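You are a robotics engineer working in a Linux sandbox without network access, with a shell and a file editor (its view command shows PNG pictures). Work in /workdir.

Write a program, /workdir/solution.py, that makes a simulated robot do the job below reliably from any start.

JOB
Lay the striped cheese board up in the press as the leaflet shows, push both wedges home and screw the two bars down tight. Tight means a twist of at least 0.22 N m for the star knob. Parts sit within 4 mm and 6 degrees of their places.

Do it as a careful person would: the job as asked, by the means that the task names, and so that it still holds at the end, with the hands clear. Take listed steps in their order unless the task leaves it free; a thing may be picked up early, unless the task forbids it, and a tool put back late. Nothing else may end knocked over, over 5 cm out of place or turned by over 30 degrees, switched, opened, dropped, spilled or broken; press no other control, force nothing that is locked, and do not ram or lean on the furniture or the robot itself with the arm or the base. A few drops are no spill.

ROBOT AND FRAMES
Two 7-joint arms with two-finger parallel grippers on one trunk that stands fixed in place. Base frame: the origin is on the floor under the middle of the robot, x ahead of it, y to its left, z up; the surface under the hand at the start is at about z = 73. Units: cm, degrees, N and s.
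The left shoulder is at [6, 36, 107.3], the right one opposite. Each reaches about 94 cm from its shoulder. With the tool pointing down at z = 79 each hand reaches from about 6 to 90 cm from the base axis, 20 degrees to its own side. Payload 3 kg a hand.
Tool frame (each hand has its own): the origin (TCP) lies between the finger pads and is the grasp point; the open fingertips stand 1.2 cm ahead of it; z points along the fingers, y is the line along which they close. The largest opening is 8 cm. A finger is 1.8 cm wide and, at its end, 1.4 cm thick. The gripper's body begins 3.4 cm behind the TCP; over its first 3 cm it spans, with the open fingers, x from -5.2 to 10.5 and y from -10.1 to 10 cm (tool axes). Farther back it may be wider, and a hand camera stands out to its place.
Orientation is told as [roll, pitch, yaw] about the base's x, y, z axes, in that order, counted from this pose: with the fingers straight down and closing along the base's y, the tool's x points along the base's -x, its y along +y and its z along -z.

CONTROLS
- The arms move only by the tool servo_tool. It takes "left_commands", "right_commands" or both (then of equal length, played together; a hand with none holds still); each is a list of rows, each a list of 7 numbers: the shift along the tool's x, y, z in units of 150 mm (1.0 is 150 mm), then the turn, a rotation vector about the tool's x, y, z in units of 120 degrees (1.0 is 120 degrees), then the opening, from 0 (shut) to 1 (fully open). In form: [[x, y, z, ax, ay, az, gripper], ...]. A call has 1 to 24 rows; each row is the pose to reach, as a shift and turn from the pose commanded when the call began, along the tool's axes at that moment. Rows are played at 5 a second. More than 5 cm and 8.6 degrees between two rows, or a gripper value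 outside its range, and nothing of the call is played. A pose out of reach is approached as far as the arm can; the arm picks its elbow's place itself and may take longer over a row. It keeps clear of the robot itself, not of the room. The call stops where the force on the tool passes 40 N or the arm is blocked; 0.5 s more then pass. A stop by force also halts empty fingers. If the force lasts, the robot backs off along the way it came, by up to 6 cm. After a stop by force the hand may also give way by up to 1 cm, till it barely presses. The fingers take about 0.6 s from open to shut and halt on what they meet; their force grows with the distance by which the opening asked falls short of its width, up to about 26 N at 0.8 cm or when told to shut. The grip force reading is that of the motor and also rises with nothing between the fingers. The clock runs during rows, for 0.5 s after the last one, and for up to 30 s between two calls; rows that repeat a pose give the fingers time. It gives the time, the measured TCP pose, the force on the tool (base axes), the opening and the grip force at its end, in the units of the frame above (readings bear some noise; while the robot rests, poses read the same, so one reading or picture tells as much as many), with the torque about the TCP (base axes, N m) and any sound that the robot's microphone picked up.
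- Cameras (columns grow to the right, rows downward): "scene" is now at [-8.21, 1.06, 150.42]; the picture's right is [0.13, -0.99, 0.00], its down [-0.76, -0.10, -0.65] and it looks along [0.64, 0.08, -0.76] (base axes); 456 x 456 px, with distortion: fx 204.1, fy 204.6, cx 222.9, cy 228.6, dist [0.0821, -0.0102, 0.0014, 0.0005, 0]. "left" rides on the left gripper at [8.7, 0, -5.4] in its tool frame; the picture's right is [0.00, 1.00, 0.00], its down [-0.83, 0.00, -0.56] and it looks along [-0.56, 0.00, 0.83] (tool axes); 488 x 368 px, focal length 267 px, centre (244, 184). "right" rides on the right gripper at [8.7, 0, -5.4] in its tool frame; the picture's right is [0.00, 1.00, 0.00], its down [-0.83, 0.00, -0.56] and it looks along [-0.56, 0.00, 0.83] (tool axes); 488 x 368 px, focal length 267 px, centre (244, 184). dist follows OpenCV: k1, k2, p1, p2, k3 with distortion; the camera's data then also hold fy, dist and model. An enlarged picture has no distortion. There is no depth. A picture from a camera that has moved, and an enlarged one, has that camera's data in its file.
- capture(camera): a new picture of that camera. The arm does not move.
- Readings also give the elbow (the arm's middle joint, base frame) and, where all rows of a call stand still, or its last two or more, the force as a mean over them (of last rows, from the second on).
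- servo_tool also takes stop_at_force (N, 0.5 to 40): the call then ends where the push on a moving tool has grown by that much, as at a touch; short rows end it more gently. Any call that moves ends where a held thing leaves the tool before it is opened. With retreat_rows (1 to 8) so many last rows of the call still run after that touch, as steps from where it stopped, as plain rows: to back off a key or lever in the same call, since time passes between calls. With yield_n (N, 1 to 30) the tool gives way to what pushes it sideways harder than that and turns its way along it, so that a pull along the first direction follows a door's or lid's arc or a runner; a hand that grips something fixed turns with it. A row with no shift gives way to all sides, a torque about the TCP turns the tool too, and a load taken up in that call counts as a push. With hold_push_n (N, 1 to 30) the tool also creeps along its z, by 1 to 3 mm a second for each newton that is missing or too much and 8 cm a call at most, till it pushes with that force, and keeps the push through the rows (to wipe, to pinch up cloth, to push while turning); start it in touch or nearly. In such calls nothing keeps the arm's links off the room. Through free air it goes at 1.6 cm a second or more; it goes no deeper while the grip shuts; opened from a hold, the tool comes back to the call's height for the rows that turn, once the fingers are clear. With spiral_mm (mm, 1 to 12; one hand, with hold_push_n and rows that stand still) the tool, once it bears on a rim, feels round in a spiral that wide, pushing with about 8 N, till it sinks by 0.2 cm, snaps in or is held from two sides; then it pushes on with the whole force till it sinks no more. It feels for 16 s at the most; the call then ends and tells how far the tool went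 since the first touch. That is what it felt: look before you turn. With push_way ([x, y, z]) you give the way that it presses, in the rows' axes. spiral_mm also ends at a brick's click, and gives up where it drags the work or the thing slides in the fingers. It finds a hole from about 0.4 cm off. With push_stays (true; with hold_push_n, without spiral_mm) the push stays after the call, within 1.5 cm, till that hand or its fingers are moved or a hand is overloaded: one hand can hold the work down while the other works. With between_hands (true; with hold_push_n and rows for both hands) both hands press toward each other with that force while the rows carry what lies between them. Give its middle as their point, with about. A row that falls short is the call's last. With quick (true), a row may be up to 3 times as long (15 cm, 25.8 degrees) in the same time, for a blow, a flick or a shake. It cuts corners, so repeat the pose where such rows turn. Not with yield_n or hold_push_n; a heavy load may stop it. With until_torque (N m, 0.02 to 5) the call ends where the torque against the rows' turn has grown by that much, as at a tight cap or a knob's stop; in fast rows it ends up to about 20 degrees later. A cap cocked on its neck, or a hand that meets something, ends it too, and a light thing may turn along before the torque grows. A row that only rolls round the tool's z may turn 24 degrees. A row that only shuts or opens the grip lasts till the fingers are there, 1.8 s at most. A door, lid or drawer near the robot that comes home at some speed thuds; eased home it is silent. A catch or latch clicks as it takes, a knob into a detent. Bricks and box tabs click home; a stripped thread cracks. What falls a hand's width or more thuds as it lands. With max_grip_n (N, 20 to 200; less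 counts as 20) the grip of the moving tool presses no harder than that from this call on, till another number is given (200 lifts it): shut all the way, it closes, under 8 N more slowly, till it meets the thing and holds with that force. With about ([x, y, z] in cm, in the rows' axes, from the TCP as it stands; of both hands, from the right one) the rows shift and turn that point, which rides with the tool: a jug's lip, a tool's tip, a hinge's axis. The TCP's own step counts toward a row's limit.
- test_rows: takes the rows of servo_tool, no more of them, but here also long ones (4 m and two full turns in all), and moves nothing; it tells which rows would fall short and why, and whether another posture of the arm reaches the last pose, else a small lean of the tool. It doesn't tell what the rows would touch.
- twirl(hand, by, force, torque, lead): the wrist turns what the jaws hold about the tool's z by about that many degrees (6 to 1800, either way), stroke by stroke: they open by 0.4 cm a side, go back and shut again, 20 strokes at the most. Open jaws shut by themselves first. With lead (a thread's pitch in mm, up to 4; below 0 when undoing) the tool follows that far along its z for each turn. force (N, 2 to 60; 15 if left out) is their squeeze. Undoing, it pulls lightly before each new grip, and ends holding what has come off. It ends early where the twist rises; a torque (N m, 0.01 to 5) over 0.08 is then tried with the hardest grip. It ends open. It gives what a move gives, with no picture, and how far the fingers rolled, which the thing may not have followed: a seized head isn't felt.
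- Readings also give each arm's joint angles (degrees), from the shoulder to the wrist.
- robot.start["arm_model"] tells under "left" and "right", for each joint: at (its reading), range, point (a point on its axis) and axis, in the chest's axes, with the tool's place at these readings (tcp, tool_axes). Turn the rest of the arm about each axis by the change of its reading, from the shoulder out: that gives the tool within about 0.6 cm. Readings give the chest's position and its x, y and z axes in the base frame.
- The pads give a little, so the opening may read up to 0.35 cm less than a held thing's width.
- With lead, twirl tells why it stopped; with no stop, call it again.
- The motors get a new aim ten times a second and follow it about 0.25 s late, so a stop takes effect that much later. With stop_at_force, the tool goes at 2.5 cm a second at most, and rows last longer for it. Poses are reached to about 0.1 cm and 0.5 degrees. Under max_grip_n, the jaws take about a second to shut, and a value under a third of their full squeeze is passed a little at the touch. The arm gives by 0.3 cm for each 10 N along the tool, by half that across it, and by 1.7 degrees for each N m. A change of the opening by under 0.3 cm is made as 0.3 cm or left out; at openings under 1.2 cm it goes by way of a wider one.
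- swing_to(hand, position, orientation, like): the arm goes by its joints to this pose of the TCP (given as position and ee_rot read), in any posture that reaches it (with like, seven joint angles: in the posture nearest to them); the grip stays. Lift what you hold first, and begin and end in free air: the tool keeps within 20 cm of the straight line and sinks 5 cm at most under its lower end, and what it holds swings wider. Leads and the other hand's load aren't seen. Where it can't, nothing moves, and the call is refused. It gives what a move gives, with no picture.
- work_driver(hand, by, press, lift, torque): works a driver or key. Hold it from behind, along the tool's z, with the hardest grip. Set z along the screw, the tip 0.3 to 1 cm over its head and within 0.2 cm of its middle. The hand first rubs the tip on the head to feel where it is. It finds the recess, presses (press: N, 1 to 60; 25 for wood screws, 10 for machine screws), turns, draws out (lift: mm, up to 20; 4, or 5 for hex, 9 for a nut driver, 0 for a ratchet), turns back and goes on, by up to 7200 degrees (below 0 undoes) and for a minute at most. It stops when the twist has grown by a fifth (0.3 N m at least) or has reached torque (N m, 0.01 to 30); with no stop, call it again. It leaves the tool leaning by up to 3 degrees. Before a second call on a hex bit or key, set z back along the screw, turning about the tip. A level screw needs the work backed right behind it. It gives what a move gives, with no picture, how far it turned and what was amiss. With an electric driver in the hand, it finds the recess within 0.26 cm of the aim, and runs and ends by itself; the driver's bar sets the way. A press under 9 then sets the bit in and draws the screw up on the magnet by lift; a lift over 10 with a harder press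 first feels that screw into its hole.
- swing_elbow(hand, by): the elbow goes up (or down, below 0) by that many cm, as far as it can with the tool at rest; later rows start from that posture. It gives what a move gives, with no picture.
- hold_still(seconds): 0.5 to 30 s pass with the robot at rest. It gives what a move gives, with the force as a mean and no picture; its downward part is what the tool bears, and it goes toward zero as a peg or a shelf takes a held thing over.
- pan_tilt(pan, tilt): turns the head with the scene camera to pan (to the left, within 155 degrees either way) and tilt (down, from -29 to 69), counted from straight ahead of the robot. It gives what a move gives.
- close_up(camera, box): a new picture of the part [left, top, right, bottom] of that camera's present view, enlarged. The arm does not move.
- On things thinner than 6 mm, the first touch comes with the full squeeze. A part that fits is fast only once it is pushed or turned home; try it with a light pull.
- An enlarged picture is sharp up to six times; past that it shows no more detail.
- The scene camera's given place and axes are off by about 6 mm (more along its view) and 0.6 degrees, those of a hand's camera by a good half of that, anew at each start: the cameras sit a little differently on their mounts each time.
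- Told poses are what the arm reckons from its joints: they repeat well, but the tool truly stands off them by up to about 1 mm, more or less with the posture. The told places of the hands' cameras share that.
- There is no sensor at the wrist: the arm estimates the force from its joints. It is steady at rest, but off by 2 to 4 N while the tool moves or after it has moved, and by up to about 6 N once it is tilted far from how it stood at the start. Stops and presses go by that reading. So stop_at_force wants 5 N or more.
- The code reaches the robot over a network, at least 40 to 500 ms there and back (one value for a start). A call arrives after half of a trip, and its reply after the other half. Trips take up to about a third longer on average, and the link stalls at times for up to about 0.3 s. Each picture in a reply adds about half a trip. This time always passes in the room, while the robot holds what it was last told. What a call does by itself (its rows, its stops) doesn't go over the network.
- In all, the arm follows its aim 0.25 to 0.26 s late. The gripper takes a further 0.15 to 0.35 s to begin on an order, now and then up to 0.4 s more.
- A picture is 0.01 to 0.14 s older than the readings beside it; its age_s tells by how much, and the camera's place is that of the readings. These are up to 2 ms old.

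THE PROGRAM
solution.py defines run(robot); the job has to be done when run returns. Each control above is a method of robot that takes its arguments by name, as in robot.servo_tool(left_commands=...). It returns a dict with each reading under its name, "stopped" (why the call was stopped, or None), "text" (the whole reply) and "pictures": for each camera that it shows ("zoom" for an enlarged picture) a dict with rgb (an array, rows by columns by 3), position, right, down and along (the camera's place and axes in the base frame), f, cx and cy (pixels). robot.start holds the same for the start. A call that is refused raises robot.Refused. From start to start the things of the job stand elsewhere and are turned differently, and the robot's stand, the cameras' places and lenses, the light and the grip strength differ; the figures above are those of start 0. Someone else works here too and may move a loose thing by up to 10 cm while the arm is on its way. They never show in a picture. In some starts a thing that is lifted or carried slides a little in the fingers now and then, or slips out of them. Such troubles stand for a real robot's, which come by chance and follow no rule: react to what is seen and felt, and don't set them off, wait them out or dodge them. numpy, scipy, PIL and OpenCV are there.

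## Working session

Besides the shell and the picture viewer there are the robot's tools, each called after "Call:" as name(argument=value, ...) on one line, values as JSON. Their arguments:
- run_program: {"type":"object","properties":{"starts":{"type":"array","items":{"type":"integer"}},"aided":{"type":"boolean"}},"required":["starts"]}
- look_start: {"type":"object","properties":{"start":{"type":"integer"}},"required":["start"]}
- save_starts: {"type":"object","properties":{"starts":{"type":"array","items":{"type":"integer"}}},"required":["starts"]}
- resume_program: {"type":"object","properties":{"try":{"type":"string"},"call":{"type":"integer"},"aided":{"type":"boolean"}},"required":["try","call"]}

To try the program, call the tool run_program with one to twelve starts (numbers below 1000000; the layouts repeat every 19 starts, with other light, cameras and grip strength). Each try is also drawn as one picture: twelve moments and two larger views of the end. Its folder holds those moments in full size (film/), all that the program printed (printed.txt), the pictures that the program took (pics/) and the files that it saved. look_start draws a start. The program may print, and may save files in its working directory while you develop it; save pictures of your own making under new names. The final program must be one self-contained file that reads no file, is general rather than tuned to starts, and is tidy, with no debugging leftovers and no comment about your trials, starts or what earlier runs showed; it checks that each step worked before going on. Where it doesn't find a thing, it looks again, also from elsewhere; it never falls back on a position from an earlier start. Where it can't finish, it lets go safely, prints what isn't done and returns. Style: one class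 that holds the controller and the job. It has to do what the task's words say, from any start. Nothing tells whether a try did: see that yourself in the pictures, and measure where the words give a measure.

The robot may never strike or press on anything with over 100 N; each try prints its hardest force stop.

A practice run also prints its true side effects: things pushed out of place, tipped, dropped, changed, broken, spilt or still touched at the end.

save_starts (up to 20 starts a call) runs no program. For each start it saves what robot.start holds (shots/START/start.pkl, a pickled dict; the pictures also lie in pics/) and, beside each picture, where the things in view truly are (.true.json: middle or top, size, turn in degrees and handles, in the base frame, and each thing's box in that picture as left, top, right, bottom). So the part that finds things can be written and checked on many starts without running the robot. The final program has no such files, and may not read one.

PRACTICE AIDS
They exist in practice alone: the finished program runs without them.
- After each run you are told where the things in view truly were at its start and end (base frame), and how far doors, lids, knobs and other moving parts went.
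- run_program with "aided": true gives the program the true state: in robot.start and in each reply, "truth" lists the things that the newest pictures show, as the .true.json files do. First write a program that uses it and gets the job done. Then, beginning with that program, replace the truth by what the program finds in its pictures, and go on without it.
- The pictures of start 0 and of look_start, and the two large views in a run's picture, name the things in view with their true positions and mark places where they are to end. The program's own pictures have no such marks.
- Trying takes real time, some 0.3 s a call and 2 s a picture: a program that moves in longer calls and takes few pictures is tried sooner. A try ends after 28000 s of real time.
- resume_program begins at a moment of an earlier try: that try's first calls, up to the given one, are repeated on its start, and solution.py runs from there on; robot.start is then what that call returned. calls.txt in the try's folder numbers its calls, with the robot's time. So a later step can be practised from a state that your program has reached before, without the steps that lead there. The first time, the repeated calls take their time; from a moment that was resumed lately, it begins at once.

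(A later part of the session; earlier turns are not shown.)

View /workdir/m.png

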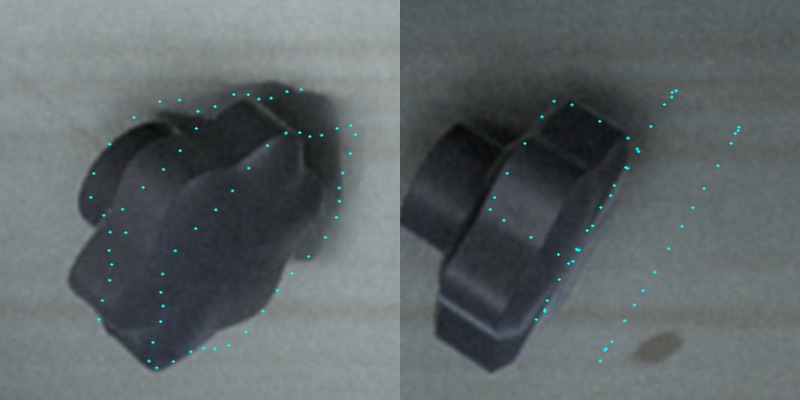

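```bash
cd /workdir && ls && ls -la src && wc -l src/* && cat build.sh ed.py
```

```text
base.py
build.sh
colours.pkl
dump.py
e1.py
e2.py
e3.py
e4.py
e5.py
e6.py
ed.py
fitpress.py
lg.sh
lib.py
lint.py
m.png
mont.py
off.py
old_50_survey.txt
p.out
p1.py
p2.py
par.sh
pics
pk.py
pk.sh
runs
shots
solution.py
src
src_ctx4
start0
stats.py
t1.py
t10.py
t11.py
t12.py
t13.py
t14.py
t2.py
t20.py
t21.py
t22.py
t23.py
t24.py
t25.py
t26.py
t3.py
t30.py
t31.py
t32.py
t33.py
t34.py
t35.py
t36.py
t37.py
t4.py
t5.py
t6.py
t7.py
t8.py
t9.py
tri.py
x.py
total 140
drwxr-xr-x 2 agent agent  4096 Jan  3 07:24 .
drwxr-xr-x 8 agent agent  4096 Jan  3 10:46 ..
-rw-r--r-- 1 agent agent   601 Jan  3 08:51 00_head.py
-rw-r--r-- 1 agent agent  1682 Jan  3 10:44 05_const.py
-rw-r--r-- 1 agent agent  7433 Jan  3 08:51 10_geom.py
-rw-r--r-- 1 agent agent  5772 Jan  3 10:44 20_shapes.py
-rw-r--r-- 1 agent agent  5184 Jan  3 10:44 30_motion.py
-rw-r--r-- 1 agent agent  9188 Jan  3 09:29 40_see.py
-rw-r--r-- 1 agent agent  5900 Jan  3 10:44 45_press.py
-rw-r--r-- 1 agent agent  3335 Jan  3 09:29 48_relief.py
-rw-r--r-- 1 agent agent 13702 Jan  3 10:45 50_survey.py
-rw-r--r-- 1 agent agent  5650 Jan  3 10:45 55_stock.py
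-rw-r--r-- 1 agent agent  5331 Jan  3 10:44 60_room.py
-rw-r--r-- 1 agent agent 11288 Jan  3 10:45 65_pick.py
-rw-r--r-- 1 agent agent  7942 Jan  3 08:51 67_regrip.py
-rw-r--r-- 1 agent agent 14093 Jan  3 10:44 70_job.py
-rw-r--r-- 1 agent agent  1697 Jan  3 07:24 89_dev.py
-rw-r--r-- 1 agent agent   999 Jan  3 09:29 90_run.py
   18 src/00_head.py
   47 src/05_const.py
  206 src/10_geom.py
  109 src/20_shapes.py
  103 src/30_motion.py
  155 src/40_see.py
   97 src/45_press.py
   56 src/48_relief.py
  230 src/50_survey.py
  109 src/55_stock.py
   97 src/60_room.py
  196 src/65_pick.py
  134 src/67_regrip.py
  278 src/70_job.py
   25 src/89_dev.py
   16 src/90_run.py
 1876 total
#!/bin/bash
# build.sh [experiment.py]
cd /workdir; cat src/[0-9]*.py $1 > solution.py; python3 -c "import ast;ast.parse(open('solution.py').read())"
import glob
def sub(a,b):
    fs=[f for f in glob.glob('/workdir/src/*.py') if a in open(f).read()]
    assert len(fs)==1,(a,fs)
    s=open(fs[0]).read(); assert s.count(a)==1,(a,s.count(a)); open(fs[0],'w').write(s.replace(a,b))
def redef(name,text):
    """replace a function or method (with its decorator) by text"""
    import re
    for f in glob.glob('/workdir/src/*.py'):
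        s=open(f).read(); m=re.search(r'^( *)(@.*\n *)?def %s\('%name,s,re.M)
        if m:
            ind=len(m.group(1)); e=re.compile(r'\n+(?= {0,%d}\S)'%ind).search(s,m.end())
            end=e.start() if e else len(s.rstrip())
            open(f,'w').write(s[:m.start()]+text.strip('\n')+s[end:] if text else s[:m.start()].rstrip('\n')+s[end:]); return
    assert 0,name
```

```bash
cd /workdir/src && cat 00_head.py 05_const.py 10_geom.py 20_shapes.py 30_motion.py
```

```text
"""Lays up the striped cheese board in its press, wedges it and screws the two bars down.

Lengths are in cm, angles in degrees, poses are 4 x 4 matrices in the base frame. Parts are
found by fitting their drawn edges to the pictures of the hand cameras, which are first
calibrated on the press itself.
"""
import contextlib
import functools
import itertools
from collections import Counter
from types import SimpleNamespace as Record

import cv2
import numpy as np
from scipy.spatial import ConvexHull, cKDTree
from scipy.spatial.transform import Rotation

OTHER = {"left": "right", "right": "left"}
UP = np.array([0.0, 0.0, 1.0])
SIDE = {"left": 1, "right": -1}

# The robot.
FINGERS_DOWN = np.diag([-1.0, 1.0, -1.0])
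CAMERA_MOUNT = np.array([[0, -0.8263, -0.5632, 8.7], [1, 0, 0, 0],
                         [0, -0.5632, 0.8263, -5.4], [0, 0, 0, 1]])
FINGERTIP = 1.22
WIDEST = 8.0
PAD_GIVE = 0.07
FOLDED, WRIST_REACH = 23.5, 71.6
MID_ROLL = -45
PARKED_JOINTS = [-22, -35, 0, 149, 0, 66, -22]

# The press, about the middle of its floor.
FENCE = 11.2
PRESS_FOOT = 2.72
STUD_TOP = 5.2
STUDS = [(8.22, 12.27), (8.22, -12.27), (-8.22, 12.27), (-8.22, -12.27)]
LEAD = 1.25
TWIST = 0.36

# How firmly a fit is held at its first pose, along and about the base axes.
FREE = (0, 0, 0, 0, 0, 0)
LEVEL = (0, 0, 0, 1e6, 1e6, 0)
SLIDING = (0, 0, 1e7, 1e6, 1e6, 0)
RESTING = (600, 600, 1e7, 1e6, 1e6, 20)
IN_FINGERS = (300, 3e3, 1e3, 1e3, 3, 100)
DAMPING = np.array([20, 20, 20, 0.05, 0.05, 0.05])
BENCH = 73.0
OVERHEAD = BENCH + 31

# The leaflet's order of the strips, from the plain rail to the pockets.
PATTERN = ["brown", "cream", "red", "cream", "orange", "brown",
           "orange", "cream", "red", "cream", "brown"]
COUNTS = Counter(PATTERN, wedge=2, bar=2, knob=4)
BEAMS = ("brown", "orange", "cream", "red", "bar")

# Upper faces in balanced light: log of the lightness L + 16, and a and b as shares of it.
TINTS = {"brown": (3.9, 0.15, 0.19), "orange": (4.27, 0.27, 0.49), "cream": (4.62, 0.0, 0.14),
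         "red": (4.08, 0.59, 0.41), "bar": (4.47, 0.07, 0.27), "wedge": (4.19, 0.14, 0.39),
         "knob": (3.6, 0.02, -0.01)}
RAIL_COLOUR = np.array([207.0, 180.0, 142.0])
LEAST_SCORE = 0.36
SURE_SCORE = 0.58
CLEAR_SCORE = 0.7
MOUNT_STIFFNESS = (500, 500, 200, 500, 500, 500)

def unit(v):
    return v / np.maximum(np.linalg.norm(v, axis=-1, keepdims=True), 1e-9)


def turn(vector):
    """Rotation matrix of a rotation vector in degrees."""
    return cv2.Rodrigues(np.radians(np.asarray(vector, float)))[0]


def turn_of(matrix):
    """Rotation vector, in degrees, of a rotation matrix or pose."""
    return Rotation.from_matrix(matrix[:3, :3]).as_rotvec(degrees=True)


def pose(place=(0, 0, 0), axes=None):
    result = np.eye(4)
    result[:3, 3] = place
    if axes is not None:
        result[:3, :3] = axes
    return result


def spin(vector):
    return pose(axes=turn(vector))


def inverse(frame):
    return pose(-frame[:3, :3].T @ frame[:3, 3], frame[:3, :3].T)


def carry(frame, points):
    """Points given in a frame, told in that frame's parent."""
    return np.asarray(points, float) @ frame[:3, :3].T + frame[:3, 3]


def raised(frame, height):
    return pose(UP * height) @ frame


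def angle_between(a, b):
    return np.degrees(np.arccos(np.clip(unit(a) @ unit(b), -1, 1)))


def swing(a, b):
    """The shortest rotation vector that takes one direction to another."""
    return unit(np.cross(a, b)) * angle_between(a, b)


def turned(at, vector):
    """A pose turned on the spot by a rotation vector in its parent's axes."""
    return pose(at[:3, 3], turn(vector) @ at[:3, :3])


def close(a, b, distance, angle):
    """Whether two poses differ by less than a distance and an angle."""
    error = inverse(a) @ b
    return np.linalg.norm(error[:3, 3]) < distance and np.linalg.norm(turn_of(error)) < angle


def bearing(v):
    return np.degrees(np.arctan2(v[1], v[0]))


def wrap(angle, period=360):
    return (angle + period / 2) % period - period / 2


def corners(low, high):
    return np.array(list(itertools.product(*zip(low, high))), float)


def planes_of(points):
    """Faces (outward normal, offset) of the convex hull of some points."""
    return np.unique(ConvexHull(points).equations.round(5), axis=0)


def moved_planes(frame, planes):
    normals = planes[:, :3] @ frame[:3, :3].T
    return np.column_stack([normals, planes[:, 3] - normals @ frame[:3, 3]])


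def circle(radius, count):
    angles = np.arange(count) * 2 * np.pi / count
    return np.column_stack([radius * np.cos(angles), radius * np.sin(angles)])


def edge_samples(a, b, one, other, spacing):
    """Along an edge: each sample's point, half its extent and the normals of the two faces."""
    length = np.linalg.norm(b - a)
    count = int(max(round(length / spacing), min(4, round(length / 0.45)), 1))
    return [(a + (b - a) * (k + 0.5) / count, (b - a) / count / 2, one, other)
            for k in range(count)]


def polyhedron(points, spacing):
    """The convex shape with these corners."""
    planes, edges = planes_of(points), []
    touching = np.abs(points @ planes[:, :3].T + planes[:, 3]) < 1e-3
    for i, j in itertools.combinations(range(len(planes)), 2):
        ends = points[touching[:, i] & touching[:, j]]
        if len(ends) == 2:
            edges += edge_samples(*ends, planes[i, :3], planes[j, :3], spacing)
    return Record(edges=np.array(edges), solids=[planes], points=points)


def prism(outline, low, high, axes=(0, 1, 2), spacing=1.0):
    """An anticlockwise outline drawn out from low to high along the last of the axes."""
    ends = [np.column_stack([outline, np.full(len(outline), z)]) for z in (low, high)]
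    sides = unit(np.cross(np.roll(ends[0], -1, 0) - ends[0], UP))
    edges = []
    for i, side in enumerate(sides):
        j = (i + 1) % len(sides)
        for a, b, other in ((ends[0][i], ends[0][j], -UP), (ends[1][i], ends[1][j], UP),
                            (ends[0][i], ends[1][i], sides[i - 1])):
            edges += edge_samples(a, b, side, other, spacing)
    order = np.argsort(axes)
    points = np.vstack(ends)[:, order]
    return Record(edges=np.array(edges)[..., order], solids=[planes_of(points)], points=points)


def block(low, high, spacing=1.0):
    outline = [(low[0], low[1]), (high[0], low[1]), (high[0], high[1]), (low[0], high[1])]
    return prism(outline, low[2], high[2], spacing=spacing)


def joined(shapes):
    return Record(edges=np.vstack([s.edges for s in shapes]),
                  solids=[solid for s in shapes for solid in s.solids],
                  points=np.vstack([s.points for s in shapes]))


def hidden_by(planes, eye, points):
    """Which of the points a convex solid hides from the eye."""
    at_eye = planes[:, :3] @ eye + planes[:, 3] + 0.03
    slope = points @ planes[:, :3].T + planes[:, 3] + 0.03 - at_eye
    slope[np.abs(slope) < 1e-9] = 1e-9
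    crossing = -at_eye / slope
    enter = np.where(slope < 0, crossing, 0).max(1)
    leave = np.where(slope > 0, crossing, 1).min(1)
    return np.maximum(enter, 0) < np.minimum(leave, 1)


def project(view, points, camera=None):
    camera = view.camera if camera is None else camera
    local = (points - camera[:3, 3]) @ camera[:3, :3]
    return local[..., :2] / np.maximum(local[..., 2:], 0.05) * view.focal + view.centre


def pixels_per_cm(view, at):
    return view.focal / np.linalg.norm(view.camera[:3, 3] - at[:3, 3])


def rays(view, pixels):
    flat = (np.asarray(pixels, float) - view.centre) / view.focal
    return unit(np.concatenate([flat, np.ones_like(flat[..., :1])], -1) @ view.camera[:3, :3].T)


def on_level(view, pixels, height):
    ways, eye = rays(view, pixels), view.camera[:3, 3]
    return eye + ways * (height - eye[2]) / np.minimum(ways[..., 2:], -0.05)


def sample(image, pixels):
    """Values of an image at an array of pixels of any shape."""
    grid = np.asarray(pixels, np.float32)
    grid = grid.reshape(len(grid), -1, 2)
    values = cv2.remap(image, grid, None, cv2.INTER_LINEAR, borderMode=cv2.BORDER_REPLICATE)
    return values.reshape(pixels.shape[:-1] + image.shape[2:])



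def thinned(points, cell):
    """One of the points from each cell of a grid."""
    cells = np.round(points / cell).astype(np.int64) @ (1 << 40, 1 << 20, 1)
    return points[np.unique(cells, return_index=True)[1]]


def off_lines(points, lines):
    """Distance of each point from each line, given by its two ends."""
    ways, offsets = lines[:, 1] - lines[:, 0], points[:, None] - lines[:, 0]
    shares = np.clip(np.sum(offsets * ways, 2) / np.sum(ways * ways, 1), 0, 1)
    return np.linalg.norm(offsets - shares[..., None] * ways, axis=2)


def room_below(planes, points, margins):
    """How far a convex solid, widened sideways by the margins, can sink onto the points."""
    slope = np.where(np.abs(planes[:, 2]) < 1e-6, 1e-6, planes[:, 2])
    widening = margins[:, None] * np.linalg.norm(planes[:, :2], axis=1)
    crossing = (widening - points @ planes[:, :3].T - planes[:, 3]) / slope
    enter, leave = crossing[:, slope < 0].max(1), crossing[:, slope > 0].min(1)
    return enter[enter < leave].min(initial=np.inf)


def levelled(at, within):
    """A pose with its z axis made plumb, if it is within so many degrees of that."""
    axis = at[:3, 2] * np.sign(at[2, 2])
    return turned(at, swing(axis, UP)) if angle_between(axis, UP) < within else at


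def agreed(clouds, cell, votes):
    """The points, one to a cell, that so many of the clouds have in common."""
    points = thinned(np.vstack(clouds), cell)
    near = [np.isfinite(cKDTree(cloud).query(points, distance_upper_bound=0.3 + cell / 2)[0])
            for cloud in clouds]
    return points[np.sum(near, 0) >= votes]

def press_shape():
    """The press about the middle of its floor: strips lie along x, the pockets are at -y."""
    shapes = [prism([(-13.68, 0), (-10.74, 0), (-11.05, 1.95), (-13.68, 1.95)],
                    -12.45, 12.45, (1, 2, 0)),
              block((-12.45, FENCE, 0), (12.45, 13.67, 1.9)),
              block((11.14, -10.74, 0), (12.45, FENCE, 1.05)),
              block((-12.45, -10.74, 0), (-11.14, FENCE, 1.05))]
    shapes += [block((x - 0.22, -11.05, 0), (x + 0.22, -10, 1.85)) for x in (-5.4, -1.2, 1.2, 5.4)]
    shapes += [prism(circle(0.39, 12) + stud, 1.9, STUD_TOP - 0.07) for stud in STUDS]
    press = joined(shapes)
    floor = [(x, y, 0) for x in range(-10, 11) for y in range(-10, 11)]
    base = block((-12.7, -14.7, -PRESS_FOOT), (12.7, 14.7, 0))
    press.skin = np.vstack([press.edges[:, 0], press.points, floor, base.edges[:, 0]])
    x, y, z = np.abs(press.edges[:, 0].T)
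    press.edges = press.edges[(z > 0.05) | ((x < 12) & (y < 13))]
    press.solids += base.solids
    return press


def part_shape(body, half, look_alikes, twins, stances, offset, depth, ends=()):
    """A loose part.

    In its look-alike poses it is hard to tell from itself, in its twin poses it serves as well.
    A stance is a frame in which it can be taken from above, across y. The offset and depth
    tell how far from its middle and how far below its top the fingertips should take it.
    """
    edges = body.edges[:, 0]
    skin = thinned(np.vstack([body.points, edges, edges * (1, 0, 1), edges * (1, 1, 0)]), 0.5)
    return Record(**vars(body), skin=skin, hull=planes_of(corners(-np.array(half), half)),
                  half=np.array(half), look_alikes=look_alikes, twins=twins, stances=stances,
                  offset=offset, depth=depth, ends=ends)


def bore(radius, x, z):
    """Edge samples round the mouth of a hole in the upper or lower face of a part."""
    edges = prism(circle(radius, 10)[::-1] + (x, 0), -abs(z), abs(z)).edges
    return edges[np.isclose(edges[:, 0, 2], z)]


def beam_shape(size, offset, holes=()):
    """A strip or bar lies along x; the edges at its two ends tell it from other long things."""
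    half = np.array(size) / 2
    beam = block(-half, half, 1.3)
    beam.edges = np.vstack([beam.edges] + [bore(0.47, x, z) for x in holes for z in half[2] * np.r_[-1, 1]])
    crosswise = beam.edges[np.abs(beam.edges[:, 1, 0]) < 0.3]
    ends = [Record(solids=beam.solids, edges=crosswise[crosswise[:, 0, 0] * way > 0])
            for way in (-1, 1)]
    stances = [frame for frame in QUARTER_TURNS if frame[0, 0]]
    twins = [frame for frame in stances if frame[1, 1] or half[1] == half[2]]
    return part_shape(beam, half, [pose(), spin((90, 0, 0))], twins, stances, offset, 1.7, ends)


def wedge_shape():
    """The wedge stands on its thin, chamfered end; its sloped face looks along +x."""
    layers = ((-1.55, 1.55, 1.8, 2.3), (-1.55, 0.9, 1.8, -2.0), (-1.35, 0.66, 1.6, -2.3))
    wedge = polyhedron(np.array([(x, y, z) for back, front, half, z in layers
                                 for x in (back, front) for y in (-half, half)]), 0.55)
    core = pose((-0.17, 0, 0), turn((0, 4.1, 0)))
    look_alikes = [core @ frame @ inverse(core) for frame in QUARTER_TURNS if frame[2, 2]]
    return part_shape(wedge, (1.55, 1.8, 2.3), look_alikes, [pose()], QUARTER_TURNS, 0, 1.9)


def knob_shape():
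    """The knob stands on its hub, with a lobe along x."""
    star = circle(1, 36) * (1.8 + 0.185 * np.cos(np.arange(36) * np.pi / 3))[:, None]
    head = prism(star, 0.08, 0.98, spacing=2)
    head.solids = prism(circle(1.6, 12), 0.08, 0.98).solids
    head.edges = head.edges[np.abs(head.edges[:, 1, 2]) < 0.01]
    knob = joined([head, prism(circle(0.9, 12), -1.15, 0.08)])
    knob.edges = np.vstack([knob.edges, bore(0.39, 0, -1.15)])
    twins = [spin(UP * yaw) for yaw in range(0, 360, 60)]
    stances = [spin(UP * yaw) @ spin((0, pitch, 0)) for pitch in range(0, 360, 90)
               for yaw in range(0, 360, 30 if pitch % 180 else 60)]
    look_alikes = [pose(), pose(1.06 * UP, turn((180, 0, 0)))]
    return part_shape(knob, (1.9, 1.78, 1.15), look_alikes, twins, stances, 0, 1.5)


def hand_pieces(opening):
    """Corners, in the tool's frame, of the convex pieces of a hand: four of fingers, then more."""
    def slabs(*layers):
        return np.vstack([corners((-x, low, z), (x, high, z)) for x, low, high, z in layers])

    pad = opening / 2
    finger = [slabs((0.9, pad, pad + 1.4, FINGERTIP), (0.9, pad, pad + 1.4, -0.6)),
              slabs((1, pad + 0.6, pad + 1.4, -0.6), (1.1, pad + 0.6, pad + 2.55, -2.6),
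                    (1.1, pad + 0.6, pad + 2.55, -3.4))]
    return finger + [piece * (1, -1, 1) for piece in finger] + [
        slabs((1.6, -9.2, 9.2, -3.4), (2.2, -10.2, 10.2, -4.6), (3, -10.4, 10.4, -10.5)),
        corners((-5.4, -2, -8.5), (-2, 2, -4.3)),
        np.array([(x, y, z) for y in (-2.2, 2.2) for x, z in (
            (3, -9), (7.4, -6), (9.7, -4.7), (11.4, -7.2), (11.4, -9), (3, -13))]),
        prism(circle(4.9, 8), -17, -10.5).points, prism(circle(8, 8), -31, -17).points]


@functools.lru_cache(None)
def hand_shape(opening):
    pieces = hand_pieces(opening)
    return Record(solids=[(piece, planes_of(piece)) for piece in pieces],
                  fingers=np.vstack(pieces[:4]), body=np.vstack(pieces[4:7]))


QUARTER_TURNS = [pose(axes=axes) for axes in Rotation.create_group("O").as_matrix().round()]
PRESS = press_shape()
WIDE, NARROW = beam_shape((22, 2.2, 2.2), 4.5), beam_shape((22, 1.4, 2.2), 4.5)
BAR = beam_shape((27.2, 2.6, 2.4), 6.2, holes=(-12.27, 12.27))
WEDGE, KNOB = wedge_shape(), knob_shape()
SHAPES = {"brown": WIDE, "orange": WIDE, "cream": NARROW, "red": NARROW,
          "bar": BAR, "wedge": WEDGE, "knob": KNOB}

class CheeseBoardJob:
    """Controls both arms and does the job."""

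    def __init__(self, robot):
        self.robot = robot
        self.reading = robot.start
        self.opening = {hand: min(robot.start[hand + "_gripper_width"], WIDEST) for hand in SIDE}
        chest = pose(robot.start["chest position"], np.transpose(robot.start["chest axes"]))
        self.shoulder = {hand: carry(chest, (6, 36 * side, 0)) for hand, side in SIDE.items()}
        self.whole_picture = {hand: robot.capture(camera=hand)["pictures"][hand] for hand in SIDE}
        self.mount_error = {}
        self.balance = {}
        self.press = self.ground = self.ground_tree = self.far_edge = self.clutter = None
        self.loose, self.seated = [], []
        self.held = self.stray = self.lost = None
        self.chance = np.random.default_rng(0)

    # ---------------------------------------------------------------- moving

    def tool(self, hand):
        axes = Rotation.from_euler("xyz", self.reading[hand + "_ee_rot"], degrees=True)
        return pose(self.reading[hand + "_position"], axes.as_matrix() @ FINGERS_DOWN)

    def width(self, hand):
        return self.reading[hand + "_gripper_width"]

    def force(self, hand):
        return np.array(self.reading[hand + "_force"])

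    @staticmethod
    def hand_pose(place, yaw, lean=(0, 0, 0)):
        """Fingers down, turned by yaw, then leant by a level rotation vector."""
        return pose(place, turn(lean) @ turn(UP * yaw) @ FINGERS_DOWN)

    def heading(self, hand, tool, near=MID_ROLL):
        """A pose's yaw, unwound as the last joint has to take it, its lean and that joint."""
        lean = swing(-UP, tool[:3, 2])
        yaw = bearing(-turn(-lean) @ tool[:3, 0])
        outward = bearing(tool[:3, 3] - 20.7 * tool[:3, 2] - self.shoulder[hand])
        joint = wrap(SIDE[hand] * (yaw - outward) - near) + near
        return outward + SIDE[hand] * joint, lean, joint

    def winding(self, hand, tool):
        """How far a pose takes the last joint from the middle of its range."""
        return abs(self.heading(hand, tool)[2] - MID_ROLL)

    def stretch(self, hand, tool):
        """How far the wrist has to be from the shoulder for a pose."""
        flange = tool[:3, 3] - 20.7 * tool[:3, 2] - self.shoulder[hand]
        along = flange @ tool[:3, 2]
        return np.hypot(along, np.linalg.norm(flange - along * tool[:3, 2]) - 8.8)

    def line(self, hand, start, goal, step=4.0):
        """Poses from start to goal, a row apart; a wide turn goes the way the last joint can."""
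        roll = self.reading[hand + "_joint angles"][6]
        yaw_a, lean_a, joint = self.heading(hand, start, roll)
        shift = goal[:3, 3] - start[:3, 3]
        slight = close(raised(start, shift[2]), goal, 15, 30)
        yaw_b, lean_b, _ = self.heading(hand, goal, joint if slight else MID_ROLL)
        angle = abs(yaw_b - yaw_a) + np.linalg.norm(lean_b - lean_a)
        count = 1 + int(max(np.linalg.norm(shift) / step, angle / min(8.4, 6 + step / 2, 6 * step)))
        return [self.hand_pose(start[:3, 3] + shift * k, yaw_a + (yaw_b - yaw_a) * k,
                               lean_a + (lean_b - lean_a) * k)
                for k in np.arange(1, count + 1) / count]

    def play(self, hand, poses, **options):
        """Runs through the poses; False if the robot stopped or fell short on the way."""
        while poses:
            poses = self.line(hand, self.tool(hand), poses[0], 4.8) + poses[1:]
            now, poses = poses[:24], poses[24:]
            steps = [inverse(self.tool(hand)) @ goal for goal in now]
            rows = [np.r_[s[:3, 3] / 15, turn_of(s) / 120, self.opening[hand] / WIDEST].tolist()
                    for s in steps]
            self.reading = self.robot.servo_tool(**{hand + "_commands": rows}, **options)
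            if self.reading["stopped"] or not close(self.tool(hand), now[-1], 1.0, 3):
                return False
        return True

    def move(self, hand, goal, step=4.0, **options):
        return self.play(hand, self.line(hand, self.tool(hand), goal, step), **options)

    def settle(self, hand, goal):
        """Goes to a pose in free air and takes out what error is left."""
        for _ in range(3):
            if not close(self.tool(hand), goal, 0.04, 0.18):
                self.move(hand, goal, 1.5)
        if not close(self.tool(hand), goal, 0.3, 1.5):
            raise InterruptedError(f"the {hand} arm falls short")

    def jaws(self, hand, opening, **options):
        self.opening[hand] = float(np.clip(opening, 0, WIDEST))
        self.play(hand, [self.tool(hand)] * 3, **options)

    def rest(self, hand, goal):
        """Goes to a pose in free air and waits for the picture to stand still."""
        return self.play(hand, self.line(hand, self.tool(hand), goal) + [goal])

    def within_reach(self, hand, tool, spare=2.0):
        """The pose, moved toward the shoulder or away from it as far as it has to be."""
        inward = unit((self.shoulder[hand] - tool[:3, 3]) * (1, 1, 0))
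        stretch = self.stretch(hand, tool)
        return pose(inward * (stretch - np.clip(stretch, FOLDED + spare, WRIST_REACH - spare))) @ tool
```

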